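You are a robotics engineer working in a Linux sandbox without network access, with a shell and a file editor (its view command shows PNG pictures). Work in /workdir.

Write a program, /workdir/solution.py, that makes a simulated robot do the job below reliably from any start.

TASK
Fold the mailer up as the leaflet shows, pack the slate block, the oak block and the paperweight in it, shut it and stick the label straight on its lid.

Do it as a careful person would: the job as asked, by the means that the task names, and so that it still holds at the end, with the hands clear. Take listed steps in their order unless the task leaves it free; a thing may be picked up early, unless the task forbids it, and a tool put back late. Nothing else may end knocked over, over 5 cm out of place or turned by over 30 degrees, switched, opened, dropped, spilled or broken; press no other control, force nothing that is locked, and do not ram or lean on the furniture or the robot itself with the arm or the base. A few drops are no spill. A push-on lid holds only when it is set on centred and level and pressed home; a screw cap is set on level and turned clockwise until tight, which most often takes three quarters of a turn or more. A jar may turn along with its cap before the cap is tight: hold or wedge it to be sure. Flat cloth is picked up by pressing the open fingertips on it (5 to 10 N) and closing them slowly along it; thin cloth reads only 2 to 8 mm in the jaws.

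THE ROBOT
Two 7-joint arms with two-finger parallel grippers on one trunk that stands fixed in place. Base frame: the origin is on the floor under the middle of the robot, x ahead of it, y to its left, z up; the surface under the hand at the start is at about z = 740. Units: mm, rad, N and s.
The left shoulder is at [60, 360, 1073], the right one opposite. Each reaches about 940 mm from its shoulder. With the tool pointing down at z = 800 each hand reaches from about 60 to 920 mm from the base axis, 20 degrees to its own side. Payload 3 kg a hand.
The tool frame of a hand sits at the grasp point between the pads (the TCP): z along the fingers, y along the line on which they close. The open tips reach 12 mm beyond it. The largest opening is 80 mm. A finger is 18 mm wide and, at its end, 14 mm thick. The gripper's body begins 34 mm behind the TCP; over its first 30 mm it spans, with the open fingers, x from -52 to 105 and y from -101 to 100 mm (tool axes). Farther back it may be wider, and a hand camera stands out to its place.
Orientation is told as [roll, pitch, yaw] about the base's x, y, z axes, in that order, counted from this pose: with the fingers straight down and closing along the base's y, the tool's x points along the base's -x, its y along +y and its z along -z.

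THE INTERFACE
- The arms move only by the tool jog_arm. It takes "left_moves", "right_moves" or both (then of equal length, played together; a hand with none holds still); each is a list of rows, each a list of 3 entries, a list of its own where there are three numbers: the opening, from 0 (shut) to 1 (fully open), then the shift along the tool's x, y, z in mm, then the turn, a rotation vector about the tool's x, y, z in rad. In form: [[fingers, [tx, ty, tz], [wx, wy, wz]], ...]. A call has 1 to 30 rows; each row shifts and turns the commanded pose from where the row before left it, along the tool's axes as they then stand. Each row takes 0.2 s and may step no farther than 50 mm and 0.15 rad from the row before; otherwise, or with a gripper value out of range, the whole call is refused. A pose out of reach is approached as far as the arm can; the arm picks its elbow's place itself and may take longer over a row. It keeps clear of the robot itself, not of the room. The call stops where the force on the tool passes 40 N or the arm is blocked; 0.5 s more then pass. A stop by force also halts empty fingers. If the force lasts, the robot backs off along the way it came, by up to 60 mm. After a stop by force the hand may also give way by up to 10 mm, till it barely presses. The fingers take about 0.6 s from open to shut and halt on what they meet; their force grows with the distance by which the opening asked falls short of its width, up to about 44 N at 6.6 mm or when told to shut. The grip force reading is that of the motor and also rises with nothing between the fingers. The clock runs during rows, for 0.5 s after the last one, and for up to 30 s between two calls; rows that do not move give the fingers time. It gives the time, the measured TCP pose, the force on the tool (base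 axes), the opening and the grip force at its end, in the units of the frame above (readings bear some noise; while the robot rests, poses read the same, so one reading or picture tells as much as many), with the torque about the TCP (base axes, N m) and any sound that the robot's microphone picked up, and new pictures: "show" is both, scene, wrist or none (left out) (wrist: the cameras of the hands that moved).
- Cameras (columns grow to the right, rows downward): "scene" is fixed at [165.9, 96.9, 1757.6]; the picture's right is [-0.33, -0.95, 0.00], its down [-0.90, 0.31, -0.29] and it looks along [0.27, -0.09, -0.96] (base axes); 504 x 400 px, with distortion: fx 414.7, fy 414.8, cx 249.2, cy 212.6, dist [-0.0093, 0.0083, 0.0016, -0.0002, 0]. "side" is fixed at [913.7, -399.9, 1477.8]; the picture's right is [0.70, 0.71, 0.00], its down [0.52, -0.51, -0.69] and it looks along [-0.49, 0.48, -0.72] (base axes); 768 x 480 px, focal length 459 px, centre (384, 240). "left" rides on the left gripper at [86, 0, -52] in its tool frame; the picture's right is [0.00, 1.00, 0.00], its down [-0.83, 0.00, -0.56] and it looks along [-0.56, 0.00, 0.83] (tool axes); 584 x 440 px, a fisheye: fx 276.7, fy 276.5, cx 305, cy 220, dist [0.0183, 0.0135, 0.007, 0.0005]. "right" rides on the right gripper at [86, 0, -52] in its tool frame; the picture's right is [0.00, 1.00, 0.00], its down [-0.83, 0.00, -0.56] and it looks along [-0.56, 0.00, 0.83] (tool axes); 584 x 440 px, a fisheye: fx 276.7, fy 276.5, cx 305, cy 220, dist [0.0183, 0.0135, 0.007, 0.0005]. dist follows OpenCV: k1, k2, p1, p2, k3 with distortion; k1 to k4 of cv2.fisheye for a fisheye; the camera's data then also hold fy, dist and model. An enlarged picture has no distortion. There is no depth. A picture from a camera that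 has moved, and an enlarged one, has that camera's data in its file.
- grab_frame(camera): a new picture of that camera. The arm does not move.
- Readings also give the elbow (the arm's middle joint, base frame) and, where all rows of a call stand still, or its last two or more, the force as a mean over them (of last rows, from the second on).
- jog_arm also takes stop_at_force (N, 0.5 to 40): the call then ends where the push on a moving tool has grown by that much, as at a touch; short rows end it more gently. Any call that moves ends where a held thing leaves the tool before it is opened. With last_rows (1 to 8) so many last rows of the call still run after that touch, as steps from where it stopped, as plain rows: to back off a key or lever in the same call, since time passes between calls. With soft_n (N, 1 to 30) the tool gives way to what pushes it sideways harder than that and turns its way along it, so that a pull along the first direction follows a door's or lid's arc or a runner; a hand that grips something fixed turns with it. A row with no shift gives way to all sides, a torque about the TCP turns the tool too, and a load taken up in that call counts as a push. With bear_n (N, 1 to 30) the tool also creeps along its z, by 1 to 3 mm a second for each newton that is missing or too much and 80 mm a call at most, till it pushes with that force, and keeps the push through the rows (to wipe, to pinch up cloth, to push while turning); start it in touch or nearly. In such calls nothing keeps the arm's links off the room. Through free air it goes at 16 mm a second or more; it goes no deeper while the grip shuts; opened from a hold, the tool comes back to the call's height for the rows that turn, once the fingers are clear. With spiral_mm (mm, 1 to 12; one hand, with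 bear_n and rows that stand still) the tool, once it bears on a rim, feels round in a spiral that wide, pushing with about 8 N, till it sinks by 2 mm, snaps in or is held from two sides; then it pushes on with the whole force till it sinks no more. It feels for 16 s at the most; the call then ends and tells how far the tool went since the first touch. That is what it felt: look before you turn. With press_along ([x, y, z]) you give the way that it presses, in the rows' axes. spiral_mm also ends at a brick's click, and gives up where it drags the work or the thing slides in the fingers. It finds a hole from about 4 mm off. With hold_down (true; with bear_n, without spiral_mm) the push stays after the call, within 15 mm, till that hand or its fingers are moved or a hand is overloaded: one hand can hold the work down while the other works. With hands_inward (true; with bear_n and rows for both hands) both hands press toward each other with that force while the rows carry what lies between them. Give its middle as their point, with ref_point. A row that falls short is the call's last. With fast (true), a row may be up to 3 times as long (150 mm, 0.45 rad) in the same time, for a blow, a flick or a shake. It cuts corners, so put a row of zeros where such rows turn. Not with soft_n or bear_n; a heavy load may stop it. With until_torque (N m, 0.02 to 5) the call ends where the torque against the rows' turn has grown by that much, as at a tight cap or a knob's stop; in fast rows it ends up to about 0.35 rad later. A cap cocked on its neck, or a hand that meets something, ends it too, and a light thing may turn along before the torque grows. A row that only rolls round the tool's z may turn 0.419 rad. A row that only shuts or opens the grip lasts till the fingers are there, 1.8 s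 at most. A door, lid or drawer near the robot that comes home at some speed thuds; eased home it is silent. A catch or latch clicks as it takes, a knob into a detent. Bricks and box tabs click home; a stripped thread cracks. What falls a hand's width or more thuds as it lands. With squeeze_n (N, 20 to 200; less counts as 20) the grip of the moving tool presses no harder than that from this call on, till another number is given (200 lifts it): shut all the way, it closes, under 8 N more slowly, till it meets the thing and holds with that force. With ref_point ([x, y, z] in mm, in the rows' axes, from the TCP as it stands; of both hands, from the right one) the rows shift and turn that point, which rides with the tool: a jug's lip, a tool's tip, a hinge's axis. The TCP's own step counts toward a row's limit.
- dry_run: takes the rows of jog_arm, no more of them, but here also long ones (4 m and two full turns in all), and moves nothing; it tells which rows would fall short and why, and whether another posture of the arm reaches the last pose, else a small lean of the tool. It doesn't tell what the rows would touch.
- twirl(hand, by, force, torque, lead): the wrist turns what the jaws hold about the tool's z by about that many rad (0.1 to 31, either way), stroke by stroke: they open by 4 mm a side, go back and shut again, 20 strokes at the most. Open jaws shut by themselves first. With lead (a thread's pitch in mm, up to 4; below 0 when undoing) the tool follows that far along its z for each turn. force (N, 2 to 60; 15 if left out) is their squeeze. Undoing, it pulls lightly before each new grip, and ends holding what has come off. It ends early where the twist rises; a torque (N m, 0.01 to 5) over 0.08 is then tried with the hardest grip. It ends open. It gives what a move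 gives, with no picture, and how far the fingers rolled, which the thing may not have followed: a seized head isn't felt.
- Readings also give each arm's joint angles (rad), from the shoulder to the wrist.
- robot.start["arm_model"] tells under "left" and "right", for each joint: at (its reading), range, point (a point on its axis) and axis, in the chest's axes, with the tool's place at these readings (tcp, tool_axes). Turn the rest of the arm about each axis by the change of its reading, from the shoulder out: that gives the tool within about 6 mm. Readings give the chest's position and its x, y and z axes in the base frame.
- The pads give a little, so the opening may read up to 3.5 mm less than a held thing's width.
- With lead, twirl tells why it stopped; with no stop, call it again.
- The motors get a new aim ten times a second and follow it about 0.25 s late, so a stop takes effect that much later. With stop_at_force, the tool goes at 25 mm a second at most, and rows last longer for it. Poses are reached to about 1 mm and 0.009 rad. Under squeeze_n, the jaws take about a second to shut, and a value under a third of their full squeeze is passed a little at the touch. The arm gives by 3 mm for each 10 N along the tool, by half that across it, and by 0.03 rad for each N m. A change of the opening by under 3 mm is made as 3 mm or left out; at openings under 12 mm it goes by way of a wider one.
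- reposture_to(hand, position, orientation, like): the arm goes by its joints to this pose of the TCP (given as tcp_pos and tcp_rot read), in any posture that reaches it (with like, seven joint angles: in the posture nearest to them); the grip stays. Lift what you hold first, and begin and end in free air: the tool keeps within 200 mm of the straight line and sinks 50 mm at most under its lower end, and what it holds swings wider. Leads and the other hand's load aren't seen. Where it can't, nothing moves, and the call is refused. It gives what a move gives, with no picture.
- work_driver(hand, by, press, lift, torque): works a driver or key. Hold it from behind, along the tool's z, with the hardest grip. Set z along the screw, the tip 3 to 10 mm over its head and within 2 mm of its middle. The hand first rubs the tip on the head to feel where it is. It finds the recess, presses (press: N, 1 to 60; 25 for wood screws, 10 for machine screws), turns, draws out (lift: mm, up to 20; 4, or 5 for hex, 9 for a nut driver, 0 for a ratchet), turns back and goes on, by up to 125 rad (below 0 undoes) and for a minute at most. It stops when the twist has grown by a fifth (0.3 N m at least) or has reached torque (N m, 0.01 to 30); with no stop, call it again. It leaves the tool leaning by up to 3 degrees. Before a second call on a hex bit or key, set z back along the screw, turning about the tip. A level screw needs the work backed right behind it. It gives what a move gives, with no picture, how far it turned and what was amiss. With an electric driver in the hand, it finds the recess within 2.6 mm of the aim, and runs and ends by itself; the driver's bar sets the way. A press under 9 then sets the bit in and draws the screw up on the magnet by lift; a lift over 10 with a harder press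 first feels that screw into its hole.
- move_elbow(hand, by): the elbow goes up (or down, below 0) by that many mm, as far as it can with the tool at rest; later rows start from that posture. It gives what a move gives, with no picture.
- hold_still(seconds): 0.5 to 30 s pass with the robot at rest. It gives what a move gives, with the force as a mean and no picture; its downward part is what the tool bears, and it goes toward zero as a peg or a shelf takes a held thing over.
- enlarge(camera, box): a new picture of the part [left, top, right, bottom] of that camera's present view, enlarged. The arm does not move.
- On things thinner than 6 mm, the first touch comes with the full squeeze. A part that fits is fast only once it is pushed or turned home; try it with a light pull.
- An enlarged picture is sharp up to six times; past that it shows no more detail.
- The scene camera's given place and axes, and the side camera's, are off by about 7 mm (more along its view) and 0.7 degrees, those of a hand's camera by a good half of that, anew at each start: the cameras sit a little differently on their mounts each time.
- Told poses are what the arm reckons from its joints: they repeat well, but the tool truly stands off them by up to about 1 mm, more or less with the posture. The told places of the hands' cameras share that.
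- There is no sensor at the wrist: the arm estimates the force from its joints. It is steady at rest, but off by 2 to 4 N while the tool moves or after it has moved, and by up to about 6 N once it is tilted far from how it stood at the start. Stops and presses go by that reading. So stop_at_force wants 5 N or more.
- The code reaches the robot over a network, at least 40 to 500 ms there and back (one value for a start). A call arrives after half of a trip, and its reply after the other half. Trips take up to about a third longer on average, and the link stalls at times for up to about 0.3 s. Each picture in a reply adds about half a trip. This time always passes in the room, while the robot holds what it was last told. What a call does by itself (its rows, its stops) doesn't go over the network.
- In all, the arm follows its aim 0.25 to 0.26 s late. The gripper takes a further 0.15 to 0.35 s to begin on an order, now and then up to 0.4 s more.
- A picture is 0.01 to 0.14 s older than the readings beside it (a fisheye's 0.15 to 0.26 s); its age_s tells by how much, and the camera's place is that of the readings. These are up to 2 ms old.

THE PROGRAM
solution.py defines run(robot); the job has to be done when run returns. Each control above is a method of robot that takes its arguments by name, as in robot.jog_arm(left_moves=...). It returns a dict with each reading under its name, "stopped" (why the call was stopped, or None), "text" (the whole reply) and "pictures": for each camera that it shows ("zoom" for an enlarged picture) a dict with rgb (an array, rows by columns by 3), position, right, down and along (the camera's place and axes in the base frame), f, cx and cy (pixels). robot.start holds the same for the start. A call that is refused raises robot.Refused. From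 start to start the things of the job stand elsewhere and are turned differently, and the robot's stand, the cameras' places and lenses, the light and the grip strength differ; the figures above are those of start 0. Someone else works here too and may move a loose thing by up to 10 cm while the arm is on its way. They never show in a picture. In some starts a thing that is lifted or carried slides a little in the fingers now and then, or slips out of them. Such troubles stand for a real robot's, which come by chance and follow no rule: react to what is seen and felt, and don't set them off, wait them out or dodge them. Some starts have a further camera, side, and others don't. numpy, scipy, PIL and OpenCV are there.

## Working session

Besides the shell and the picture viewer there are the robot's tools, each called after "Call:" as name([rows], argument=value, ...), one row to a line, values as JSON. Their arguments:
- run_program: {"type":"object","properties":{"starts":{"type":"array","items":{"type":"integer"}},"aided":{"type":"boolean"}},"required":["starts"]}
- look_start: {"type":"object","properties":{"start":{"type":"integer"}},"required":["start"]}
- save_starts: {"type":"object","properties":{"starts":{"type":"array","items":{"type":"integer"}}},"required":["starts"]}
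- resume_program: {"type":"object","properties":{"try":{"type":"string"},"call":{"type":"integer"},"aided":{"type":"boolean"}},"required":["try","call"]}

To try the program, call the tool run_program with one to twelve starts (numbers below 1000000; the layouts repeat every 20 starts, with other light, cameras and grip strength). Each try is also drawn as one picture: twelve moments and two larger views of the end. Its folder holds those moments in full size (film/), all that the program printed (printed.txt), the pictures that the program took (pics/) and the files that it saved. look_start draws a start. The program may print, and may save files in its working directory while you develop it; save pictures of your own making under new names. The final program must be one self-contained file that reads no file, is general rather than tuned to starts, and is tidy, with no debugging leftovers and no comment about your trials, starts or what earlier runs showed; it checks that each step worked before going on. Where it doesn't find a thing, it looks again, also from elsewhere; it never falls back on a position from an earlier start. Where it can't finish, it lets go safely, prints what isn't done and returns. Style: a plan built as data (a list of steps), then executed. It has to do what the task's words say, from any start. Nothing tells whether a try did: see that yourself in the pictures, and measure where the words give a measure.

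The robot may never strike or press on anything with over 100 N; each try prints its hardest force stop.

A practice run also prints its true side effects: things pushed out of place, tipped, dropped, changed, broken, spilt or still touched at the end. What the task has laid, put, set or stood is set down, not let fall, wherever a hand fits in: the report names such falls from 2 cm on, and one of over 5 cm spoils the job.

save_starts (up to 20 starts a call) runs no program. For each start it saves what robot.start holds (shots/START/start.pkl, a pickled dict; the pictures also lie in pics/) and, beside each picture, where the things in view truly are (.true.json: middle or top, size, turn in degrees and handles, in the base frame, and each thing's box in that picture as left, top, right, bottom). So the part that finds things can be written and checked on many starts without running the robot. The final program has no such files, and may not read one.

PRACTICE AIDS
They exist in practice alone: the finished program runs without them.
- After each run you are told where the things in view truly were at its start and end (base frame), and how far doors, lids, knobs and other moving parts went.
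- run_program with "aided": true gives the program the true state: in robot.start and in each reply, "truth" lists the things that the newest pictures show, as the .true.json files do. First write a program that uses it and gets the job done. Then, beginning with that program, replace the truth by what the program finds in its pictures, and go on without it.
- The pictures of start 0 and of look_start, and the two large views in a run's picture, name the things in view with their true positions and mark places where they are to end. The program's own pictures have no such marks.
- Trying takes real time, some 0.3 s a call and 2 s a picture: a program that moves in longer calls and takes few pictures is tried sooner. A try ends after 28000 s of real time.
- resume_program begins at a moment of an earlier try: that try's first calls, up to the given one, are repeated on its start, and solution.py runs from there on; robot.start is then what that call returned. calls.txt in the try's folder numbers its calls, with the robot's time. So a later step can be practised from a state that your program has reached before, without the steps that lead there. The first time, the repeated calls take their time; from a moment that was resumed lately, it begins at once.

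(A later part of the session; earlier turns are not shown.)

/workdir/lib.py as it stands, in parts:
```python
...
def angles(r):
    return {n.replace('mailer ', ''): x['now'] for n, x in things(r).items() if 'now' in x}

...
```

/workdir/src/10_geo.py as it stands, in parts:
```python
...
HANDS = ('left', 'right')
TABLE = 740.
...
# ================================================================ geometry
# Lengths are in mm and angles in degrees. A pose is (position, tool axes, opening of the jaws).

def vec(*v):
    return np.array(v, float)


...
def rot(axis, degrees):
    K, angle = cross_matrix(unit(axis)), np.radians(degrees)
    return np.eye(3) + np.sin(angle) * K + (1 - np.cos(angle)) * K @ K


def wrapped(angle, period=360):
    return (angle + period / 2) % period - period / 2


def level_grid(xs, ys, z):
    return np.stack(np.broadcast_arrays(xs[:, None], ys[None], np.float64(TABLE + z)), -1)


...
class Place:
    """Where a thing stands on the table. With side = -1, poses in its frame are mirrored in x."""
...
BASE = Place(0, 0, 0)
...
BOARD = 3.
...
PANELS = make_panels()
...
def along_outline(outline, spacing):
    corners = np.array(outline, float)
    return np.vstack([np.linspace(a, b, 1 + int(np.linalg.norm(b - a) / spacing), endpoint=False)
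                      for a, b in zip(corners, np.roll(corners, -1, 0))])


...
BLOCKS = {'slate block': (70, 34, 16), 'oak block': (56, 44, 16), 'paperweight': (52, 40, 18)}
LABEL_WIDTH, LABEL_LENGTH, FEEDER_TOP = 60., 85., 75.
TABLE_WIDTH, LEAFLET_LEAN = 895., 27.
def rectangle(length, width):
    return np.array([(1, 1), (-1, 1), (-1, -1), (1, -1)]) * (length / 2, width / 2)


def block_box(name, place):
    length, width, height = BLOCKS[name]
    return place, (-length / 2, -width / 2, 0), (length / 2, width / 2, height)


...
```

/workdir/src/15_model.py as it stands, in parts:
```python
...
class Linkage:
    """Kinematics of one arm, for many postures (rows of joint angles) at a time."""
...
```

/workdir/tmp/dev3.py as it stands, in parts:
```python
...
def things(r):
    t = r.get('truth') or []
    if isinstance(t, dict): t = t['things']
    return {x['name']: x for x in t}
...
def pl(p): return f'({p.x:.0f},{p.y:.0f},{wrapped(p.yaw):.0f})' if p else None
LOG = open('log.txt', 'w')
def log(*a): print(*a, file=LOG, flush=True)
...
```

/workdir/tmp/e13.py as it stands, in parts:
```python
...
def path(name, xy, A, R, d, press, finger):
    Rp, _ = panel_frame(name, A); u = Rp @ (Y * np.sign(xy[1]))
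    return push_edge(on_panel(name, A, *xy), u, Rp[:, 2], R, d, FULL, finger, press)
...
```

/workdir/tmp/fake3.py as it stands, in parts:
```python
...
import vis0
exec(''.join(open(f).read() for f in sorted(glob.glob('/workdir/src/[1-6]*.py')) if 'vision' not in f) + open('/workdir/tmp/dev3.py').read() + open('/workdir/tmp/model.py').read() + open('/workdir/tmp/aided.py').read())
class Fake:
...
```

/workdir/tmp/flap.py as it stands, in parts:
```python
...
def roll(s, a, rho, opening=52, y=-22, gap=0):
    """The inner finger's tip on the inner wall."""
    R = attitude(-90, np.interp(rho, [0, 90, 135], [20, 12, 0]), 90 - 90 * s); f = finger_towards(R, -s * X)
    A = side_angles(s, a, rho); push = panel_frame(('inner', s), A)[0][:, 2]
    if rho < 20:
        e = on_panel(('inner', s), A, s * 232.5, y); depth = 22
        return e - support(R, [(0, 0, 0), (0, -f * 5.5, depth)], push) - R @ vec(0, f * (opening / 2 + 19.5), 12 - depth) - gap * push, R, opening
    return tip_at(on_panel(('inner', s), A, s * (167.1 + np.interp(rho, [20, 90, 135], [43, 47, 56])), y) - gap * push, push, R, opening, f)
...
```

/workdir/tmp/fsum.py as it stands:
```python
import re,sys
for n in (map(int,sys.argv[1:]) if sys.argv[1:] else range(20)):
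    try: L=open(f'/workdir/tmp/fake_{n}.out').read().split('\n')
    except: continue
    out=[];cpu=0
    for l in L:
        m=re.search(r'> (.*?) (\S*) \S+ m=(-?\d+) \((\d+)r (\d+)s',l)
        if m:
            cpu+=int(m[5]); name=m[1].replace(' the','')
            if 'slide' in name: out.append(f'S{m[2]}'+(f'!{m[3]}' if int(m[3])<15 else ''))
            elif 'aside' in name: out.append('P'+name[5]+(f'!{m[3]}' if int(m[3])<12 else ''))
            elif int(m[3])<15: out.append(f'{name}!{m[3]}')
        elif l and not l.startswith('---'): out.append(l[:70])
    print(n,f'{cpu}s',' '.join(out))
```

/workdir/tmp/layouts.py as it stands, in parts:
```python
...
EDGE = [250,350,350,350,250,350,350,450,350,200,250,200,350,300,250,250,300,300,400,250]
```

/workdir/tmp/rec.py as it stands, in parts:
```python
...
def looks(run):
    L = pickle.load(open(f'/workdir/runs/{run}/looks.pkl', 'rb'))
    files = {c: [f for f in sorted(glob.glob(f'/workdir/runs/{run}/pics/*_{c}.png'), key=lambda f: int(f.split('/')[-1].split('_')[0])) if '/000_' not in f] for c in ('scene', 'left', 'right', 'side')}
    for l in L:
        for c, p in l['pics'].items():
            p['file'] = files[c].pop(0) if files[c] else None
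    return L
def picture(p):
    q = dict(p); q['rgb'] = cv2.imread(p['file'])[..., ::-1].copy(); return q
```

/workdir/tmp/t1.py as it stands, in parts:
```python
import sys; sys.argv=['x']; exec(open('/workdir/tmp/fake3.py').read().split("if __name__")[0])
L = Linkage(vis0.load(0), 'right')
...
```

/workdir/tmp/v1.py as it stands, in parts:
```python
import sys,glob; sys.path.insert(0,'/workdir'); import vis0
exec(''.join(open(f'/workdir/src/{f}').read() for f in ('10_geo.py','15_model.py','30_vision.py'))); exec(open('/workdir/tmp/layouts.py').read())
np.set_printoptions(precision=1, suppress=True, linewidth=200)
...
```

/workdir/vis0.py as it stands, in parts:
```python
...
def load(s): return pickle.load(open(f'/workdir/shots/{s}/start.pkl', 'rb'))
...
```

```bash
cd /workdir; for r in runs/084_*; do echo $r; grep -E "SETBACK|DEVIATES" $r/log.txt | cut -c1-170; done; grep -A32 "> stick" runs/084_start41/log.txt | cut -c1-200; python3 tmp/fsum.py
```

```text
runs/084_start22
runs/084_start27
   SETBACK call 376 step 8M: the jaws lost what they held
runs/084_start33
   SETBACK call 95 step 6C: the right jaws shut to 0 mm
runs/084_start38
   SETBACK call 379 step 8M: the jaws lost what they held
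runs/084_start41
   DEVIATES 1091.3 reposture_to left from [-1.68, -1.24, 1.56, 2.5, 2.15, 1.0, 0.22] model [0.02, 0.11, 0.65, 2.41, -1.6, 0.56, -2.57] real [-1.04, 0.19, 1.05, 2.06, 0.45
   SETBACK call 568 step 12R: stopped (left hand): the arm was blocked (forearm on something outside); the commanded pose is now the measured one
runs/084_start44
   SETBACK call 28 step 7M: stopped in row 4 (right hand): the force on the tool passed its limit at 40 N (the readings are from after the stop); the commanded pose is no
554 t=1065 (511,66,-85) [K=90 rLw=88 L=92 F=89 lLw=88 rI=95 rT=85 B=89 lI=87] > stick the label on  1,r,l,0,45 m=14 (1r 1s)
       hands vs boxes [51, 190, 240, 206, 6, 316]
  555 1R repo t=1068 [lLw=88 lI=87 rT=94] m[511, 66, 741],-85.0,0 l[0,3,0]w79 r[1,1,1]w80
  556 1R repo t=1071 [lLw=88 lI=87] m[511, 66, 741],-85.0,0 l[0,1,0]w79 r[0,-1,1]w80
  557 1R jog_ t=1073 [lI=87 lLw=88] m[511, 66, 741],-85.0,0 l[1,2,0]w30@[-362.4,92.4,153.7] r[0,0,1]w80
  558 2C grab t=1073 [lI=87 lLw=88] m[511, 66, 741],-85.0,0 l[1,2,0]w30 r[0,0,1]w80 NOTE taken
  559 3M jog_ t=1074 [lI=87 lLw=88] m[511, 66, 741],-85.0,0 l[2,1,-2]w30@[-361.0,108.6,113.2] r[0,0,1]w80
  560 4M jog_ t=1076 [lI=87 lLw=88] m[511, 66, 741],-85.0,0 l[2,1,-1]w30@[-358.9,131.9,78.6] r[0,0,1]w80
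  561 5M jog_ t=1080 [lI=87 lLw=88] m[511, 66, 741],-85.0,0 l[3,3,0]w30@[-358.0,138.2,101.7] r[0,0,1]w80
  562 6M jog_ t=1081 [lI=87 lLw=88] m[511, 66, 741],-85.0,0 l[1,0,-1]w0@[-359.0,138.2,101.8] r[0,0,1]w80
  563 8M jog_ t=1084 [lI=87 lLw=88] m[511, 66, 741],-85.0,0 l[1,1,2]w0@[-356.5,161.0,158.3] r[0,0,1]w80
  564 9M jog_ t=1086 [lLw=88 lI=87] m[511, 66, 741],-85.0,0 l[-1,1,-2]w0@[-359.9,121.1,223.4] r[-1,1,1]w80
  565 10C grab t=1086 [lLw=88 lI=87] m[511, 66, 741],-85.0,0 l[-1,1,-2]w0 r[-1,1,1]w80 NOTE taken
  566 10C grab t=1086 [lLw=88 lI=87] m[511, 66, 741],-85.0,0 l[-1,1,-2]w0 r[-1,1,1]w80 NOTE taken
  567 10C grab t=1086 [lLw=88 lI=87] m[511, 66, 741],-85.0,0 l[-1,1,-2]w0 r[-1,1,1]w80 NOTE taken
   DEVIATES 1091.3 reposture_to left from [-1.68, -1.24, 1.56, 2.5, 2.15, 1.0, 0.22] model [0.02, 0.11, 0.65, 2.41, -1.6, 0.56, -2.57] real [-1.04, 0.19, 1.05, 2.06, 0.45, 1.48, -0.76]
  568 12R repo t=1091 [lLw=88 lI=87 L=92 B=91 K=88] m[511, 66, 741],-85.0,0 l[0,3,2]w0 r[0,2,2]w80 NOTE the left forearm leant on something, up to 61 N / hardest press of base, trunk or arm so far: 36
   SETBACK call 568 step 12R: stopped (left hand): the arm was blocked (forearm on something outside); the commanded pose is now the measured one
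  569 1R repo t=1094 [lLw=88 lI=87 L=92] m[511, 66, 741],-85.0,0 l[-2,0,0]w0 r[0,0,1]w80 NOTE hardest press of base, trunk or arm so far: 36 N
  570 1R jog_ t=1096 [lLw=88 lI=87 L=92] m[511, 66, 741],-85.0,0 l[-1,0,0]w79@[-259.7,-58.9,320.1] r[0,0,1]w80 NOTE hardest press of base, trunk or arm so far: 36 N
  571 1R grab t=1096 [lLw=88 lI=87 L=92] m[511, 66, 741],-85.0,0 l[-1,0,0]w79 r[0,0,1]w80 NOTE taken
  572 1R grab t=1096 [lLw=88 lI=87 L=92] m[511, 66, 741],-85.0,0 l[-1,0,0]w79 r[0,0,1]w80 NOTE taken
  573 1R grab t=1096 [lLw=88 lI=87 L=92] m[511, 66, 741],-85.0,0 l[-1,0,0]w79 r[0,0,1]w80 NOTE taken
573 t=1096 (511,66,-85) [K=90 rLw=88 L=92 F=89 lLw=88 rI=95 rT=85 B=89 lI=87] > stick the label on  -1,r,l,25,45 m=14 (60r 4s)
       left12 {'hands': 23} q=[-1.0, -0.8, 1.8, 2.3, -0.1, 0.6, -0.3]
       right15 {'hands': 23} q=[-0.1, 0.7, 0.7, 1.6, 0.3, 1.2, -2.1]
       hands vs boxes [26, 190, 240, 206, 6, 362]
  574 1R repo t=1103 [lLw=88 lI=87] m[511, 66, 741],-85.0,0 l[0,1,-1]w79 r[-1,-1,1]w80 NOTE hardest press of base, trunk or arm so far: 36 N
  575 1R jog_ t=1105 [lI=87 lLw=88] m[511, 66, 741],-85.0,0 l[2,-2,-1]w30@[-362.7,92.7,153.7] r[0,0,1]w80 NOTE hardest press of base, trunk or arm so far: 36 N
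  576 2C grab t=1105 [lI=87 lLw=88] m[511, 66, 741],-85.0,0 l[2,-2,-1]w30 r[0,0,1]w80 NOTE taken
  577 3M jog_ t=1106 [lI=87 lLw=88] m[511, 66, 741],-85.0,0 l[0,0,0]w30@[-360.8,107.9,113.3] r[0,-1,1]w80 NOTE hardest press of base, trunk or arm so far: 36 N
  578 4M jog_ t=1108 [lI=87 lLw=88] m[511, 66, 741],-85.0,0 l[0,2,-1]w30@[-358.4,132.3,78.7] r[1,-1,1]w80 NOTE hardest press of base, trunk or arm so far: 36 N
  579 5M jog_ t=1111 [lI=87 lLw=88] m[511, 66, 741],-85.0,0 l[1,-1,-1]w30@[-358.5,138.4,101.3] r[1,-1,1]w80 NOTE hardest press of base, trunk or arm so far: 36 N
  580 6M jog_ t=1113 [lI=87 lLw=88] m[511, 66, 741],-85.0,0 l[1,-1,-1]w0@[-358.4,138.4,101.2] r[1,-1,1]w80 NOTE hardest press of base, trunk or arm so far: 36 N
  581 8M jog_ t=1116 [lI=87 lLw=88] m[511, 66, 741],-85.0,0 l[2,1,0]w0@[-356.4,161.5,157.4] r[1,-1,1]w80 NOTE hardest press of base, trunk or arm so far: 36 N
  582 9M jog_ t=1118 [lLw=88 lI=87] m[511, 66, 741],-85.0,0 l[2,0,0]w0@[-359.1,121.1,222.1] r[0,0,1]w80 NOTE hardest press of base, trunk or arm so far: 36 N
  583 10C grab t=1118 [lLw=88 lI=87] m[511, 66, 741],-85.0,0 l[2,0,0]w0 r[0,0,1]w80 NOTE taken
  584 10C grab t=1118 [lLw=88 lI=87] m[511, 66, 741],-85.0,0 l[2,0,0]w0 r[0,0,1]w80 NOTE taken
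  585 10C grab t=1118 [lLw=88 lI=87] m[511, 66, 741],-85.0,0 l[2,0,0]w0 r[0,0,1]w80 NOTE taken
  586 12R repo t=1123 [L=92 rT=94 lT=94 F=89 K=88 rLw=88 B=91 rI=86 lLw=88] m[511, 66, 741],-85.0,0 l[1,0,0]w0 r[1,1,1]w80 NOTE hardest press of base, trunk or arm so far: 36 N
  587 12R jog_ t=1124 [L=92 rT=94 K=88 F=89 rLw=88 lT=94 B=91 rI=86] m[511, 66, 741],-85.0,0 l[1,0,-1]w0@[14.5,-11.4,161.1] r[1,1,1]w80 NOTE hardest press of base, trunk or arm so far: 36 N
  588 13C grab t=1124 [L=92 rT=94 K=88 F=89 rLw=88 lT=94 B=91 rI=86] m[511, 66, 741],-85.0,0 l[1,0,-1]w0 r[1,1,1]w80 NOTE taken
  589 13C grab t=1124 [L=92 rT=94 K=88 F=89 rLw=88 lT=94 B=91 rI=86] m[511, 66, 741],-85.0,0 l[1,0,-1]w0 r[1,1,1]w80 NOTE taken
  590 13C grab t=1124 [L=92 rT=94 K=88 F=89 rLw=88 lT=94 B=91 rI=86] m[511, 66, 741],-85.0,0 l[1,0,-1]w0 r[1,1,1]w80 NOTE taken
  591 14M jog_ t=1129 [L=92 K=88 F=89 rT=94 rLw=88 rI=86 B=91 lT=94] m[511, 66, 741],-85.0,0 l[0,2,-2]w0@[15.2,-33.6,93.0] r[1,1,1]w80 NOTE hardest press of base, trunk or arm so far: 36 N
  592 15R repo t=1132 [L=92 K=88 F=89 rT=94 rLw=88 rI=86 B=91 lT=94] m[511, 66, 741],-85.0,0 l[0,1,-2]w0 r[-1,1,1]w80 NOTE hardest press of base, trunk or arm so far: 36 N
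  593 15R jog_ t=1135 [L=92 K=88 F=89 rT=94 B=91 rLw=88 rI=86] m[511, 66, 741],-85.0,0 l[1,1,-2]w0 r[0,1,-1]w16@[40.5,52.5,112.0] NOTE hardest press of base, trunk or arm so far: 36 N
  594 16M jog_ t=1136 [L=92 K=88 F=89 B=91 rT=94 rLw=88 rI=86] m[511, 66, 741],-85.0,0 l[1,1,-2]w0 r[-3,1,-1]w16@[21.5,32.0,91.4] NOTE hardest press of base, trunk or arm so far: 36 N
  595 17T jog_ t=1138 [L=92 B=91 K=88 F=89 rT=94 rLw=88 rI=86] m[511, 66, 741],-85.0,0 l[1,1,-2]w0 r[0,1,-1]w16@[21.8,32.3,84.5] NOTE hardest press of base, trunk or arm so far: 36 N
  596 18P jog_ t=1139 [L=92 B=91 K=88 F=89 rT=94 rLw=88 rI=86] m[511, 66, 741],-85.0,0 l[1,1,-2]w0 r[0,3,-7]w16@[21.7,32.4,84.2] NOTE hardest press of base, trunk or arm so far: 36 N
  597 18P jog_ t=1139 [L=92 B=91 K=88 F=89 rT=94 rLw=88 rI=86] m[511, 66, 741],-85.0,0 l[1,1,-2]w0 r[0,2,-10]w16@[21.8,32.3,84.1] NOTE hardest press of base, trunk or arm so far: 36 N
  598 18P jog_ t=1140 [L=92 B=91 K=88 F=89 rT=94 rLw=88 rI=86] m[511, 66, 741],-85.0,0 l[1,1,-2]w0 r[-1,3,-10]w16@[21.8,32.2,84.1] NOTE hardest press of base, trunk or arm so far: 36 N
  599 19M jog_ t=1141 [L=92 B=91 K=88 F=89 rT=94 rLw=88 rI=86] m[511, 66, 741],-85.0,0 l[1,-2,0]w16@[15.0,-28.1,98.5] r[-1,2,-9]w16 NOTE hardest press of base, trunk or arm so far: 36 N
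  600 20M jog_ t=1145 [L=92 B=91 F=89 K=88 rT=94 rLw=88 rI=86] m[511, 66, 741],-85.0,0 l[0,1,0]w16@[14.9,-60.6,99.1] r[0,3,-11]w16 NOTE hardest press of base, trunk or arm so far: 36 N
  601 21M jog_ t=1147 [L=92 B=91 rT=94 rLw=88 rI=86 K=88 F=89] m[511, 66, 741],-85.0,0 l[0,0,0]w16@[52.8,-122.1,156.6] r[0,3,-12]w16 NOTE hardest press of base, trunk or arm so far: 36 N
  602 22M jog_ t=1148 [L=92 B=91 rT=94 rLw=88 rI=86 K=88 F=89] m[511, 66, 741],-85.0,0 l[0,0,0]w16 r[0,1,1]w16@[20.1,31.1,97.9] NOTE hardest press of base, trunk or arm so far: 36 N
0 80s Ps Pp S(460,-5,-90) S(475,70,-78) S(490,30,-90) stick label on!14
1 196s Po Pp S(460,-5,-90) S(505,100,-90) S(475,70,-78) roll left side in!13 S(520,60,-90) pack slate block!6 stick label on!14
2 187s S(505,100,-90) Po S(475,70,-78) roll left side in!13 S(520,60,-78) stick label on!14
3 117s Po Pp S(460,95,-90) S(505,140,-90) S(520,130,-90) fold left ears in!12 stick label on!14
4 131s Ps Pp S(460,-5,-90) Ps S(475,70,-78) S(490,0,-90) stick label on!14
5 104s Ps Po Pp S(460,45,-90) S(535,120,-90) stick label on!14
6 0s 
7 110s Ps Pp!9 S(525,-5,-90) S(525,40,-90) pack oak block!11 pack paperweight!9 stick label on!14
8 0s 
9 54s Ps Po S(370,65,-78) S(535,140,-102) fold right ears in!11 S(445,170,-78) S(550,100,-102) fold left ears in!10 pack oak block!13 pack paperweight!11 stick label on!14
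10 59s raise back wall!10 S(445,70,-90) S(520,60,-78) pack oak block!-0 stick label on!14
11 77s Ps Po Pp Po Po S(430,95,-90)!13 Po S(475,170,-78) fold right ears in!14 raise right side!13 S(430,100,-90) S(520,130,-78) pack paperweight!12 stick label on!14
12 57s Ps Po S(460,-5,-90) S(445,70,-90) S(490,30,-90) pack slate block!12 stick label on!14
13 138s Ps Pp S(460,45,-90)!11 S(535,90,-90) raise right side!-2 fold left ears in!11 Ps pack oak block!11 stick label on!14
14 91s Po S(475,120,-78) S(490,50,-102) S(460,50,-102) stick label on!-41
15 67s Ps Pp S(460,-5,-90) S(445,70,-90) S(550,60,-90) pack paperweight!12 stick label on!14
16 93s Ps Po Pp!11 S(460,-5,-90) Pp S(445,70,-90) S(550,30,-90) pack oak block!12 stick label on!14
17 44s Po S(460,30,-90) S(520,60,-78) stick label on!14
18 259s Po S(475,45,-90) S(565,90,-90) raise right side!2 S(490,80,-90) Pp S(580,80,-90) pack slate block!0 stick label on!14
19 38s Ps Po S(460,-5,-90) S(445,70,-90) S(460,30,-90) stick label on!14
```

```bash
cd /workdir; cat tmp/lg.sh; tmp/lg.sh 084_start33 88 97 150; tmp/lg.sh 084_start44 19 30 190; grep -E " > " runs/084_start44/log.txt | head -4 | cut -c1-150; python3 - <<'E'
import sys; sys.path.insert(0,'tmp'); import rec
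for r in ('084_start33','084_start27','084_start38'):
    last=None
    for l in rec.looks(r):
        now={b[0]:(l['things'][b]['centre'],l['things'][b]['yaw'],l['things'][b]['tilt']) for b in ('slate block','oak block','paperweight') if b in l['things']}
        c=max(p['call'] for p in l['pics'].values())
        if last and (r[-2:]=='33' and c<120 or r[-2:]!='33' and 360<c<400): print(r,c,l['tag'],{k:v for k,v in now.items() if last.get(k)!=v})
        last=now
E
```

```text
#!/bin/bash
# lg.sh run [from to [width]]
f=$(ls -d /workdir/runs/$1*/log.txt | head -1)
if [ -z "$2" ]; then grep -E ' > |SETBACK|DEVI|^END|^STOPPED' $f | sed 's/stopped in row//; s/the force on the tool passed its limit/FORCE/; s/(the readings.*//' | cut -c1-170
else awk -v a=$2 -v b=$3 '$1+0>=a && $1+0<=b && /^  [0-9]/' $f | sed 's/ jog_//; s/the force on the tool passed its limit/FORCE/; s/(the readings.*//' | cut -c1-${4:-170}; fi
  88 15R grab t=177 [F=83] m[459, 174, 742],150.0,0 l[0,-3,0]w80 r[0,2,2]w80 NOTE taken
  89 1R repo t=211 [F=83] m[459, 174, 742],150.0,0 l[0,-1,0]w80 r[1,2,0]w80
  90 1R repo t=214 [F=83] m[459, 174, 742],150.0,0 l[1,-1,-2]w80 r[0,2,-2]w80
  91 1R t=216 [F=83] m[459, 174, 742],150.0,0 l[2,-1,-1]w80 r[0,4,0]w80@[-349.7,85.1,140.1]
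  92 2C grab t=216 [F=83] m[459, 174, 742],150.0,0 l[2,-1,-1]w80 r[0,4,0]w80 NOTE taken
  93 3M t=218 [F=83] m[459, 174, 742],150.0,0 l[1,-1,0]w80 r[-2,1,-1]w80@[-348.8,85.2,45.0]
  94 4M t=220 [F=83] m[459, 174, 742],150.0,0 l[0,-1,-1]w80 r[0,3,-2]w80@[-349.6,84.6,19.7]
  95 5M t=221 [F=83] m[459, 174, 742],150.0,0 l[0,-1,-1]w80 r[0,3,-2]w0@[-349.7,85.1,19.5]
  96 6C t=223 [F=83] m[459, 174, 742],150.0,0 l[0,-2,-1]w80 r[0,3,-2]w8@[-349.7,85.1,19.5]
  97 6C t=225 [F=83] m[459, 174, 742],150.0,0 l[0,-1,-1]w80 r[-2,3,2]w8@[-349.4,85.0,79.8]
  19 2T t=32 [] m[358, 77, 742],-74.0,0 l[-1,1,0]w80 r[1,1,2]w80@[40.1,-24.5,15.4]
  20 3M t=34 [] m[358, 77, 742],-74.0,0 l[-2,1,0]w80 r[-2,0,1]w80@[117.5,-120.0,14.6]
  21 4R repo t=39 [] m[358, 77, 742],-74.0,0 l[-1,1,-1]w80 r[-1,0,1]w80
  22 4R t=40 [] m[358, 77, 742],-74.0,0 l[-1,0,-1]w80@[29.9,34.7,24.3] r[-2,0,1]w80
  23 5T t=42 [] m[358, 77, 741],-74.0,0 l[-2,0,-1]w80@[29.9,34.4,17.9] r[-2,0,1]w80
  24 6P t=43 [] m[358, 77, 741],-74.0,0 l[1,-3,-16]w80@[29.9,34.4,17.7] r[-2,0,1]w80
  25 6P t=44 [] m[358, 77, 741],-74.0,0 l[1,-3,-24]w80@[29.9,34.4,17.5] r[-2,0,1]w80
  26 6P t=45 [] m[358, 77, 741],-74.0,0 l[-1,-3,-23]w80@[30.0,34.4,17.5] r[-2,0,1]w80
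  27 6P t=46 [] m[358, 77, 741],-74.0,0 l[-3,-1,-25]w80@[30.0,34.3,17.5] r[-2,0,1]w80
  28 7M t=47 [] m[358, 77, 741],-74.0,0 l[-2,0,-2]w80 r[0,0,2]w80@[117.7,-118.8,12.5]
  29 7M t=48 [] m[358, 77, 741],-74.0,0 l[-2,0,-2]w80@[29.9,34.4,17.9] r[1,0,1]w80
  30 7M t=50 [] m[358, 77, 741],-74.0,0 l[0,0,0]w80@[29.0,66.7,68.4] r[1,-1,1]w80
16 t=23 (358,77,-74) [] > loosen the front wall  1,l,r,0 m=24 (1r 1s)
39 t=66 (358,77,-74) [] > loosen the front wall  -1,l,r,0 m=25 (3r 2s)
63 t=120 (356,77,-74) [F=14] > raise the front wall  1,l,r,25,1 m=25 (9r 3s)
87 t=176 (358,77,-73) [F=80] > move the slate block aside ['(580,-220,0)'] r,0,140.0 m=25 (7r 7s)
084_start33 8 roll {}
084_start33 12 roll {}
084_start33 17 survey {}
084_start33 41 look {}
084_start33 64 look {}
084_start33 88 look {}
084_start33 92 glance {}
084_start33 104 look {'s': ([714.0, 1.0, 748.0], 28.0, 0)}
084_start33 107 glance {}
084_start27 368 look {'s': ([553.0, 78.0, 751.0], -180.0, 0)}
084_start27 372 glance {}
084_start27 384 look {'o': ([709.0, -322.0, 748.0], -160.0, 0)}
084_start27 387 glance {}
084_start38 372 look {'s': ([495.0, 129.0, 751.0], -168.0, 0)}
084_start38 375 glance {}
084_start38 393 look {'o': ([627.0, -172.0, 748.0], 0.0, 0)}
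084_start38 396 glance {}
```

```bash
cd /workdir; cat > src/30_vision.py <<'E'
# ================================================================ pictures

CAMERAS = ('scene', *HANDS)


def ramp(values, low, high):
    return np.clip((values - low) / (high - low), 0, 1)


def closed(image, size):
    """The image with its dips filled where they are narrower than `size` pixels."""
    return cv2.morphologyEx(image, cv2.MORPH_CLOSE, np.ones((2 * round(size / 2) + 1,) * 2, np.uint8))


class View:
    """A picture, its camera, and which of its pixels are free of the robot."""

    def __init__(self, camera, picture, balls, opening, error):
        self.camera, self.rgb = camera, np.float32(picture['rgb'])
        self.told = vec(*picture['position']), np.array([picture[axis] for axis in ('right', 'down', 'along')]).T
        self.focal, self.centre = vec(picture['f'], picture.get('fy', picture['f'])), vec(picture['cx'], picture['cy'])
        self.fisheye = 'fish' in str(picture.get('model'))
        self.dist = np.zeros(5) if picture.get('dist') is None else vec(*picture['dist'])
        self.correct(error)
        self.free, self.clues = np.ones(self.rgb.shape[:2], np.uint8), {}
        if camera in HANDS:
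            down, right = np.indices(self.free.shape) - self.centre[::-1, None, None]
            self.free[(down > 165) | (down > 66) & (abs(right) > 1.1 * opening) | (np.hypot(down, right) > 290)] = 0
        for ball, pixel in zip(balls, self.project(balls[:, :3])):
            ray = ball[:3] - self.position
            if ray @ self.axes[:, 2] > 40:
                depth = .8 * np.linalg.norm(ray) if self.fisheye else ray @ self.axes[:, 2]
                cv2.circle(self.free, tuple(map(int, pixel)), int(self.focal[0] * (ball[3] + 16) / depth), 0, -1)

    def correct(self, error):
        """`error` is the camera's shift (mm) and turn (degrees) from its told place, in its own axes."""
        position, axes = self.told
        self.position, self.axes = position + axes @ error[:3], axes @ Rotation.from_rotvec(error[3:], degrees=True).as_matrix()

    def project(self, points):
        """The pixels of these points; far outside the picture for those that lie behind the camera."""
        local = (np.asarray(points) - self.position) @ self.axes
        plane, k = local[..., :2] / np.maximum(local[..., 2:], 1e-3), self.dist
        squared = (plane ** 2).sum(-1, keepdims=True) + 1e-12
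        if self.fisheye:
            angle = np.arctan(np.sqrt(squared))
            plane = plane * angle * np.polyval([*k[::-1], 1], angle ** 2) / np.sqrt(squared)
        else:
            tangential, near = vec(k[3], k[2]), np.minimum(squared, 1.2)
            plane = plane * (np.polyval([k[4], k[1], k[0], 1], near) + 2 * np.clip(plane @ tangential, -1, 1)[..., None]) + near * tangential
        return np.clip(plane * self.focal + self.centre, -2000, 2000)

    def pixel_size(self, points):
        return np.linalg.norm(points - self.position, axis=-1) / self.focal[0]

    def sample(self, image, points, outside=0.):
        return at_pixels(image, self.project(points), outside)

    def where_free(self, image, points):
        """The image's values at these points, and NaN where they are hidden."""
        return self.sample(np.where(self.free.reshape(self.free.shape + (1,) * (image.ndim - 2)), image, np.nan), points, np.nan)

    def balance(self, white):
        """Scales the colours so that the table is white, and works out the signs of the things."""
        linear = (self.rgb + 8) / np.float32(white)
        red, green, blue = cv2.split(linear)
        grey, size = linear.mean(2), 1.3 * (self.position[2] - TABLE) / self.focal[0]
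        self.greenness, warmth = np.log(green / np.maximum(red, blue)), np.log(red / blue)
        is_green, shade = ramp(self.greenness, .06, .2), -np.log(grey)
        lit = np.log(closed(cv2.blur(grey, (5, 5)), 85 / size))
        self.pattern = closed(warmth, 14 / size) - warmth
        self.clues = {'green': Clue(is_green, green - np.maximum(red, blue), .03),
                      'warm': Clue(ramp(closed(warmth, 8 / size), .25, .5) * (1 - is_green), closed(red - blue, 8 / size), .08),
                      'dark': Clue(ramp(closed((shade + lit) * (1 - is_green), 8 / size), .22, .5), closed(-grey, 8 / size), .08),
                      'black': Clue(ramp(shade, .45, .8) * (1 - is_green), -grey, .08),
                      'white': Clue(1 - ramp(shade, .3, .6), closed(grey, 5 / size), .1)}


# For each pixel: how likely it shows a thing, a value that falls across the thing's outline, and the least fall that counts.
Clue = namedtuple('Clue', 'likely value least')


def at_pixels(image, pixels, outside=0.):
    grid = np.float32(pixels if pixels.ndim == 3 else pixels[None])
    values = cv2.remap(np.float32(image), grid, None, cv2.INTER_LINEAR, borderValue=(outside,) * 3)
    return values if pixels.ndim == 3 else values[0]


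# ================================================================ fitting shapes to pictures

class Shape:
    """Flat faces on parts that are hinged to each other. Its state is x, y, yaw and the angle of each hinge."""

    def __init__(self, clue, faces, hinges=(), spacing=10):
        """faces: (part, corners anticlockwise as seen from outside); hinges: (parent part, pivot, axis) for the parts after the first."""
        outlines = [along_outline(corners, spacing) for _, corners in faces]
        counts = np.array([len(outline) for outline in outlines])
        self.clue, self.hinges, self.local = clue, hinges, np.vstack(outlines)
        self.part, self.face = np.repeat([part for part, _ in faces], counts), np.repeat(np.arange(len(faces)), counts)
        self.faces = np.split(np.arange(counts.sum()), np.cumsum(counts)[:-1])
        self.next = np.concatenate([np.roll(indices, -1) for indices in self.faces])
        self.axes = np.array([Z] + [axis for _, _, axis in hinges])

    def points(self, state):
        turns = Rotation.from_rotvec(self.axes * state[2:, None], degrees=True).as_matrix()
        R, t = [turns[0]], [vec(*state[:2], TABLE)]
        for (parent, pivot, _), turn in zip(self.hinges, turns[1:]):
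            R.append(R[parent] @ turn)
            t.append(t[parent] + R[parent] @ pivot - R[-1] @ pivot)
        return np.einsum('nij,nj->ni', np.array(R)[self.part], self.local) + np.array(t)[self.part]

    def draw(self, view, points):
        """The silhouette, the pixels of the points, and which of them are on faces turned to the camera."""
        pixels, mask = view.project(points), np.zeros_like(view.free)
        after = pixels[self.next]
        facing = np.bincount(self.face, pixels[:, 1] * after[:, 0] - pixels[:, 0] * after[:, 1]) > 0
        for face in np.flatnonzero(facing):
            cv2.fillPoly(mask, [np.int32(8 * pixels[self.faces[face]])], 1, shift=3)
        return mask, pixels, facing[self.face]

    def hide(self, views, state):
        for view in views:
            view.free[cv2.dilate(self.draw(view, self.points(state))[0], np.ones((7, 7), np.uint8)) > 0] = 0

    def matcher(self, views):
        """A function of the state: by how much area (mm²) the silhouettes cover the thing rather than anything else."""
        weights = [(2 * view.clues[self.clue].likely - 1) * view.free for view in views]

        def match(state):
            points, area = self.points(state), 0.
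            for view, weight in zip(views, weights):
                mask = self.draw(view, points)[0]
                area += cv2.mean(weight, mask)[0] * cv2.countNonZero(mask) * view.pixel_size(vec(*state[:2], TABLE)) ** 2
            return area
        return match

    def agreement(self, views, state):
        """The share of the silhouettes that shows the thing, and their area (mm²) in sight."""
        shown = seen = 1e-3
        for view in views:
            mask = self.draw(view, self.points(state))[0] * view.free * view.pixel_size(vec(*state[:2], TABLE)) ** 2
            shown, seen = shown + (mask * view.clues[self.clue].likely).sum(), seen + mask.sum()
        return shown / seen, seen

    def edges(self, view, state, reach):
        """Looks across the silhouette, up to `reach` mm: for which points an edge is found, at which pixels, and its normals."""
        points, clue = self.points(state), view.clues[self.clue]
        mask, pixels, facing = self.draw(view, points)
        middle, along = (pixels + pixels[self.next]) / 2, pixels[self.next] - pixels
        length = np.linalg.norm(along, axis=1, keepdims=True) + 1e-9
        normal = along[:, ::-1] * (-1, 1) / length
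        span = max(2., reach / view.pixel_size(vec(*state[:2], TABLE)))
        steps = np.arange(-span - 1.5, span + 1.6, .5)
        across = middle[:, None] + normal[:, None] * steps[:, None]
        covered = at_pixels(mask, across)
        found = np.flatnonzero(facing & (length[:, 0] > 1.5) & (at_pixels(view.free, across).min(1) > .99)
                               & (covered[:, (steps > 2) & (steps < 6)].max(1) < .5) & (covered[:, (steps < -1) & (steps > -3)].min(1) > .5))
        if not len(found):
            return found, middle[found], normal[found]
        profile = sum(at_pixels(clue.value, across[found] + shift * along[found, None]) for shift in (-.33, 0, .33)) / 3
        falls, places = profile[:, :-6] - profile[:, 6:], steps[3:-3]
        peak = np.argmax(falls * (1 - .5 * (places / span) ** 2), 1)
        near = np.maximum(falls - falls[np.arange(len(found)), peak, None] / 2, 0) * (abs(places - places[peak, None]) < 2.1)
        offset, sharp = near @ places / (near.sum(1) + 1e-9), falls[np.arange(len(found)), peak] > clue.least
        return found[sharp], (middle[found] + normal[found] * offset[:, None])[sharp], normal[found[sharp]]

    def fit(self, views, state, expected, spread, reaches=(9, 5, 3), cameras=None):
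        """The state whose outline lies best on the edges in the pictures, with `spread` as the doubt about the expected one.
        `cameras` holds the cameras' errors if those are to be fitted too."""
        def misses(unknowns):
            points = self.points(unknowns[:len(state)])
            middles, out = (points + points[self.next]) / 2, [(unknowns - prior) / doubt]
            for view, (found, pixels, normals) in zip(views, edges):
                if cameras:
                    cameras[view.camera] = unknowns[len(state):].reshape(-1, 6)[CAMERAS.index(view.camera)]
                    view.correct(cameras[view.camera])
                miss = ((view.project(middles[found]) - pixels) * normals).sum(1)
                out.append(np.sign(miss) * np.sqrt(np.log1p(miss ** 2)) / 1.2)
            return np.concatenate(out)

        unknowns, prior, doubt = state, expected, spread
        if cameras:
            unknowns, prior = np.concatenate([state, *[cameras[camera] for camera in CAMERAS]]), np.r_[expected, np.zeros(18)]
            doubt = np.r_[spread, np.repeat([6, .6, 3, .3, 3, .3], 3)]
        for reach in reaches:
            edges = [self.edges(view, unknowns[:len(state)], reach) for view in views]
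            unknowns = unknowns + least_squares(lambda change: misses(unknowns + change), 0 * unknowns, x_scale='jac', max_nfev=8, ftol=1e-3).x
            misses(unknowns)
        return unknowns[:len(state)]


def climb(match, state, steps):
    """Tries steps {index: size} up and down, then shorter ones, for as long as the match gets better."""
    best = match(state)
    for share in (1, .35, .12):
        for _ in range(8):
            before = best
            for (index, size), sign in product(steps.items(), (1, -1)):
                other = state + sign * share * size * (np.arange(len(state)) == index)
                value = match(other)
                if value > best:
                    state, best = other, value
            if best == before:
                break
    return best, state


def best_of(results):
    return max(results, key=lambda result: result[0])


def box_shape(clue, lower, upper):
    foot = rectangle(*np.subtract(upper, lower)[:2]) + np.add(lower, upper)[:2] / 2
    sides = [[(*a, lower[2]), (*b, lower[2]), (*b, upper[2]), (*a, upper[2])] for a, b in zip(foot, np.roll(foot, -1, 0))]
    return Shape(clue, [(0, corners) for corners in [[(*corner, upper[2]) for corner in foot], *sides]], spacing=8)


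def mailer_shape():
    names, faces = list(PANELS), []
    for part, (_, _, _, outline) in enumerate(PANELS.values()):
        corners = outline if cv2.contourArea(np.float32(outline), True) > 0 else outline[::-1]
        faces += [(part, [(*corner, BOARD) for corner in corners]), (part, [(*corner, 0) for corner in corners[::-1]])]
    return Shape('green', faces, [(names.index(parent), vec(*point, BOARD / 2), axis) for parent, point, axis, _ in list(PANELS.values())[1:]])


def state_of(place, angles=None):
    return vec(place.x, place.y, place.yaw, *[angles[name] for name in HINGES if angles])


HINGES = list(PANELS)[1:]
MAILER = mailer_shape()
BLOCK_SHAPES = {name: box_shape('dark' if name == 'slate block' else 'warm', *block_box(name, None)[1:]) for name in BLOCKS}
FEEDER = box_shape('black', (-60, -18, 0), (60, 100, FEEDER_TOP))
LABEL = Shape('white', [(0, np.c_[rectangle(LABEL_WIDTH, LABEL_LENGTH), np.full(4, FEEDER_TOP)])], spacing=6)
LEAFLET = Shape('green', [(0, [rot(X, -LEAFLET_LEAN) @ (x, 0, z) for x, z in rectangle(420, 310) + (0, 150)])], spacing=30)
E
cat > src/35_eyes.py <<'E'
# ================================================================ finding the things

def table_white(views):
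    """The colour of the table in these pictures: that of the brighter part of its middle."""
    grid = level_grid(np.arange(460, 760, 8.), np.arange(-240, 520, 8.), 0)
    colours = np.vstack([view.where_free(view.rgb + 8, grid).reshape(-1, 3) for view in views])
    colours = colours[np.isfinite(colours[:, 0])]
    return np.median(colours[colours[:, 0] >= np.percentile(colours[:, 0], 55)], 0)


def table_edge(views, xs, ys, axis):
    """Where, along x or y, the dark gap beside the table gives way to its top."""
    steps = []
    for view in views:
        blue = np.moveaxis(np.log(view.where_free(view.rgb[..., 2] + 10, level_grid(xs, ys, 0))), axis, 0)
        steps.append(np.clip(blue[4:] - blue[:-4], -.6, .6))
    steps = np.hstack(steps)
    seen = np.isfinite(steps).sum(1)
    strength = np.nansum(steps, 1) / np.maximum(seen, .5 * seen.max())
    return (xs, ys)[axis][2 + np.argmax(np.convolve(strength, (1, 2, 1), 'same'))]


def find_leaflet(views, edge):
    """By its two rows of five green drawings, with white paper above and below each."""
    marks = np.array([(x, 0, z + beside) for beside in (0, -52, 62) for x in range(-160, 161, 80) for z in (58, 190)])
    grid = level_grid(np.arange(edge + 400, edge + 760, 8.), np.arange(-200, 400, 10.), 0).reshape(-1, 3)
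    maps = [cv2.GaussianBlur(np.clip(view.greenness, -.15, .3), (0, 0), view.focal[0] / 120) for view in views]
    results = []
    for yaw in range(-120, -59, 3):
        points = grid[:, None] + marks @ Place(0, 0, yaw, lean=LEAFLET_LEAN).axes.T
        green = np.array([view.where_free(image, points) for view, image in zip(views, maps)]).reshape(len(views), -1, 3, 10)
        scores = np.nansum(green[:, :, 0] - green[:, :, 1:].max(2), (0, 2))
        results.append((scores.max(), Place(*grid[scores.argmax(), :2], yaw, lean=LEAFLET_LEAN)))
    return best_of(results)[1]


def blobs(views, clue, xs, ys, z, size, count):
    """The middles of the clearest patches of about that size, on a level grid."""
    maps = np.array([view.where_free(view.clues[clue].likely, level_grid(xs, ys, z)) for view in views])
    likely = np.float32(np.nansum(maps, 0) / (np.isfinite(maps).sum(0) + .3))
    cells = round(size / (xs[1] - xs[0]))
    score = cv2.blur(likely, (cells,) * 2, borderType=cv2.BORDER_CONSTANT) - .5 * cv2.blur(likely, (3 * cells,) * 2)
    middles = []
    while len(middles) < count and score.max() > .15:
        i, j = np.unravel_index(score.argmax(), score.shape)
        middles.append((xs[i], ys[j]))
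        cv2.circle(score, (int(j), int(i)), round(1.1 * cells), 0, -1)
    return middles


def search_mailer(views, angles, xs, ys):
    """Anywhere on the table and turned any way, with these folds."""
    match, middle = MAILER.matcher(views), MAILER.points(state_of(BASE, angles)).mean(0) * (1, 1, 0)
    states = [state_of(Place(*(spot - (rot(Z, yaw) @ middle)[:2]), yaw), angles)
              for spot in blobs(views, 'green', xs, ys, 0, 250, 1) for yaw in range(0, 360, 15)]
    return [climb(match, state, {0: 30, 1: 30, 2: 8}) for state in sorted(states, key=match)[-5:]]
E
cat > tmp/vt.py <<'E'
"""vision test bench"""
import sys, glob, time, os; sys.path.insert(0,'/workdir'); sys.path.insert(0,'/workdir/tmp'); import vis0, rec
exec(''.join(open(f).read() for f in sorted(glob.glob('/workdir/src/[1-6]*.py')))); exec(open('/workdir/tmp/layouts.py').read()); exec(open('/workdir/tmp/model.py').read())
import pickle; cv2.setNumThreads(1)
np.set_printoptions(precision=1, suppress=True, linewidth=220)
src=open('/workdir/tmp/dev3.py').read(); exec(src[src.index('SHORT ='):src.index('LOG = open')])
S0=vis0.load(0); LINKS={h:Linkage(S0,h) for h in HANDS}
def mkviews(l,errors,cams=CAMERAS):
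    balls={h:LINKS[h].balls(l['joints'][h][None])[0] for h in HANDS}
    return [View(c,rec.picture(p),np.vstack([balls[h] for h in HANDS if h!=c]),l['widths'].get(c,80),errors[c]) for c,p in l['pics'].items() if c in cams and p['file']]
def tplace(l,n): t=l['things'][n]; return Place(*t['centre'][:2],t['yaw'])
def overlay(v,items,scale=1):
    im=cv2.resize(np.uint8(np.clip(v.rgb*(.6+.4*v.free[...,None])*1.2,0,255)),None,fx=scale,fy=scale,interpolation=cv2.INTER_CUBIC)
    for sh,st in items:
        m,px,f=sh.draw(v,sh.points(st))
        for fc in sh.faces:
            if f[fc[0]]: cv2.polylines(im,[np.int32(8*((px[fc]+.5)*scale-.5))],True,(255,60,60),1,cv2.LINE_AA,3)
    return im
def crop(v,items,centre,mm,size=300):
    sc=size/(mm/v.pixel_size(centre)); im=overlay(v,items,sc); c=(v.project(centre)+.5)*sc
    return cv2.getRectSubPix(im,(size,size),tuple(map(float,c)))
def montage(tiles,cols,name='a'):
    h=max(t.shape[0] for t in tiles); w=max(t.shape[1] for t in tiles); T=[cv2.copyMakeBorder(t,0,h-t.shape[0],0,w-t.shape[1],0) for t in tiles]
    while len(T)%cols: T.append(T[0]*0)
    cv2.imwrite(f'/workdir/tmp/{name}.png',np.vstack([np.hstack(T[i:i+cols]) for i in range(0,len(T),cols)])[...,::-1])
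RUNS=[r.split('/')[-2] for r in sorted(glob.glob('/workdir/runs/*/looks.pkl')) if r.split('/')[-2][:3] in ('072','080','084')]
E
cat tmp/layouts.py | cut -c1-150; cat > tmp/x2.py <<'E'
exec(open('/workdir/tmp/vt.py').read())
tiles=[]
for r in RUNS:
    L=rec.looks(r); n=int(r.split('start')[1])%20; t0=time.time(); err={c:np.zeros(6) for c in CAMERAS}
    G=[mkviews(l,err) for l in L[:4]]; V=sum(G,[])
    for c in CAMERAS:
        w=table_white([v for v in V if v.camera==c])
        for v in V:
            if v.camera==c: v.balance(w)
    e=table_edge(V,np.arange(130,620,4.),np.arange(-250,500,10.),0)
    b=table_edge([v for v in V if v.position[1]>-240],np.arange(e+30,e+600,10.),np.arange(-520,-120,4.),1)
    lf=find_leaflet(G[0]+G[3],e); LEAFLET.hide(V,state_of(lf)); t1=time.time()
    flat=dict.fromkeys(PANELS,0.)
    sc,st=best_of(search_mailer(G[3],flat,np.arange(e-100,e+700,10.),np.arange(b,b+895,10.))); t2=time.time()
    T=state_of(tplace(L[3],'mailer'))
    d=lambda s:np.r_[s[:2]-T[:2],wrapped(s[2]-T[2])]
    f=MAILER.fit(V,st,st,np.r_[50,50,20,np.full(16,.1)],(20,12,6,3),err)
    print(r,f'edge {e-EDGE[n]:.0f} bench {b:.0f} {pl(lf)}',d(st),d(f),*[err[c] for c in HANDS],f'{t1-t0:.0f} {t2-t1:.0f} {time.time()-t2:.0f}s')
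E
OMP_NUM_THREADS=1 python3 tmp/x2.py
```

```text
LAY = [(357.0, 135.0, -65.0), (612.0, 166.0, 177.0), (471.0, 0.0, -68.0), (644.0, 215.0, -35.0), (358.0, 77.0, -74.0), (543.0, 164.0, -99.0), (562.0, 
EDGE = [250,350,350,350,250,350,350,450,350,200,250,200,350,300,250,250,300,300,400,250]
072_start0 edge -40 bench -360 (778,60,-87) [-4.4 -3.6 -1.2] [-0.7 -0.3 -0.2] [ 1.1 -0.6 -5.7 -0.  -0.2  0.1] [-0.2  1.8 -1.1 -0.1  0.2 -0.6] 6 2 4s
072_start12 edge -4 bench -356 (890,-20,-84) [-4.4  1.5  0.6] [-0.7 -0.4  0.4] [ 4.5  0.7 -2.2 -0.   0.2  0.1] [ 3.6  5.1  0.7 -0.2  0.4 -0.4] 6 2 4s
072_start13 edge -90 bench -312 (810,70,-87) [ 2.9 -2.2 -1. ] [ 0.6  0.3 -0.4] [-2.1  0.8  2.5  0.4 -0.6  0.1] [ 2.1 -3.  -4.1 -0.1 -0.1  0.4] 6 2 5s
072_start8 edge 0 bench -360 (942,-10,-75) [ 1.9 -1.6 -1. ] [-0.6 -0.3 -0.9] [ 3.4 -1.  -6.7  0.4 -0.7  0.4] [ 3.4 -0.4  4.8 -0.3 -0.1  0.5] 6 2 5s
080_start21 edge 0 bench -360 (886,120,-90) [0.5 1.8 0.2] [0.7 0.3 0.3] [ 1.1  1.7 -1.9 -0.1  0.4 -0.7] [ 3.3  1.2 -9.3  0.1  0.4  0.1] 6 2 5s
080_start23 edge 0 bench -260 (926,120,-90) [-2.6 -2.4  0.3] [-0.7 -0.7  0. ] [ 0.5  1.1  2.  -0.   0.4 -0.1] [ 2.7 -0.1  0.3 -0.   0.2  0. ] 6 2 5s
080_start29 edge -2 bench -248 (686,120,-96) [-4.9  7.5 -1. ] [ 0.4 -0.1 -0.5] [-0.9  2.9 -6.1 -0.1 -0.1  0.6] [ 0.7 -2.2 -9.7  0.  -0.4 -0.2] 6 3 5s
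080_start31 edge -2 bench -256 (806,130,-102) [-2.2  2.9  0.2] [-0.7 -0.9  0.5] [ 1.3  1.4  4.  -0.1  0.3 -0. ] [-1.6 -0.7  3.6 -0.1 -0.   0.2] 6 2 4s
080_start36 edge 6 bench -360 (842,20,-96) [ 6.3 -4.  -0.4] [-0.  -0.7 -0.2] [-1.9  2.7  8.4 -0.5  0.   0.1] [-1.6  2.9 -4.9  0.1  0.3 -0.5] 7 3 5s
084_start22 edge -144 bench -360 (934,70,-93) [2.6 1.1 0. ] [0.1 0.1 0.4] [ 0.2  1.5  1.2  0.1  0.4 -0. ] [-0.7  2.3  0.1  0.3  0.3 -0.6] 6 2 3s
084_start27 edge 0 bench -348 (1010,220,-105) [-1.   8.1  0.2] [-0.6  0.8 -0. ] [  1.1   1.6 -13.2   0.1   0.2   0.5] [ -2.6  -3.5 -12.9  -0.2  -0.4   0.3] 4 2 4s
084_start33 edge -98 bench -312 (802,70,-87) [-5.2 -1.1 -0.8] [-0.3  1.3 -0.5] [ 4.6  2.2 -4.7  0.   0.  -0.1] [ 1.3 -3.3 -1.7  0.1  0.1  0.2] 4 2 3s
084_start38 edge -2 bench -300 (942,140,-108) [1.9 0.5 0.8] [ 0.1 -0.2 -0. ] [ 1.7  3.1 -5.  -0.2  0.   0.1] [ 2.5  0.8 -2.7  0.  -0.1 -0. ] 5 2 3s
084_start41 edge 4 bench -364 (882,80,-90) [ 4.5 -8.6 -0.2] [0.9 0.2 0.1] [ 4.6  1.8 -3.2  0.3  0.3  0.3] [ 5.9  5.1 -2.4 -0.2  0.1  0.1] 4 1 3s
084_start44 edge -4 bench -364 (798,-10,-78) [-6.7 -1.2  0.9] [-1.   0.1  0.4] [ 5.5 -3.3  3.8 -0.1  0.2  0.1] [ 0.3  3.9 -9.   0.1  0.2 -0.2] 4 2 3s
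```

```bash
cd /workdir; cat > tmp/x2.py <<'E'
exec(open('/workdir/tmp/vt.py').read())
xs=np.arange(130,620,4.); im=np.full((900,1500,3),255,np.uint8)
for k,r in enumerate(RUNS):
    L=rec.looks(r); n=int(r.split('start')[1])%20; err={c:np.zeros(6) for c in CAMERAS}
    V=sum([mkviews(l,err) for l in L[:4]],[]); ox,oy=k%5*300,k//5*300
    for c,col in zip(CAMERAS,((255,0,0),(0,160,0),(0,0,255))):
        vs=[v for v in V if v.camera==c]; w=table_white(vs); P=[]
        for v in vs:
            v.balance(w); v.free[v.clues['green'].likely>.3]=0
            P.append(np.log(v.where_free(v.rgb[...,2]+8,level_grid(xs,np.arange(-250,500,10.),0))/w[2]))
        p=np.nanmedian(np.hstack(P),1); ok=np.isfinite(p)
        cv2.polylines(im,[np.int32(np.c_[ox+(xs-130)*.6,oy+40-p*130][ok])],False,col,1)
    cv2.line(im,(int(ox+(EDGE[n]-130)*.6),oy),(int(ox+(EDGE[n]-130)*.6),oy+290),(150,150,150),1); cv2.line(im,(ox,oy+40),(ox+290,oy+40),(200,200,200),1); cv2.line(im,(ox,oy+105),(ox+290,oy+105),(200,200,200),1)
cv2.imwrite('tmp/a.png',im[...,::-1])
E
OMP_NUM_THREADS=1 python3 tmp/x2.py 2>&1 | grep -v -i nan
```

```text
(no output)
```

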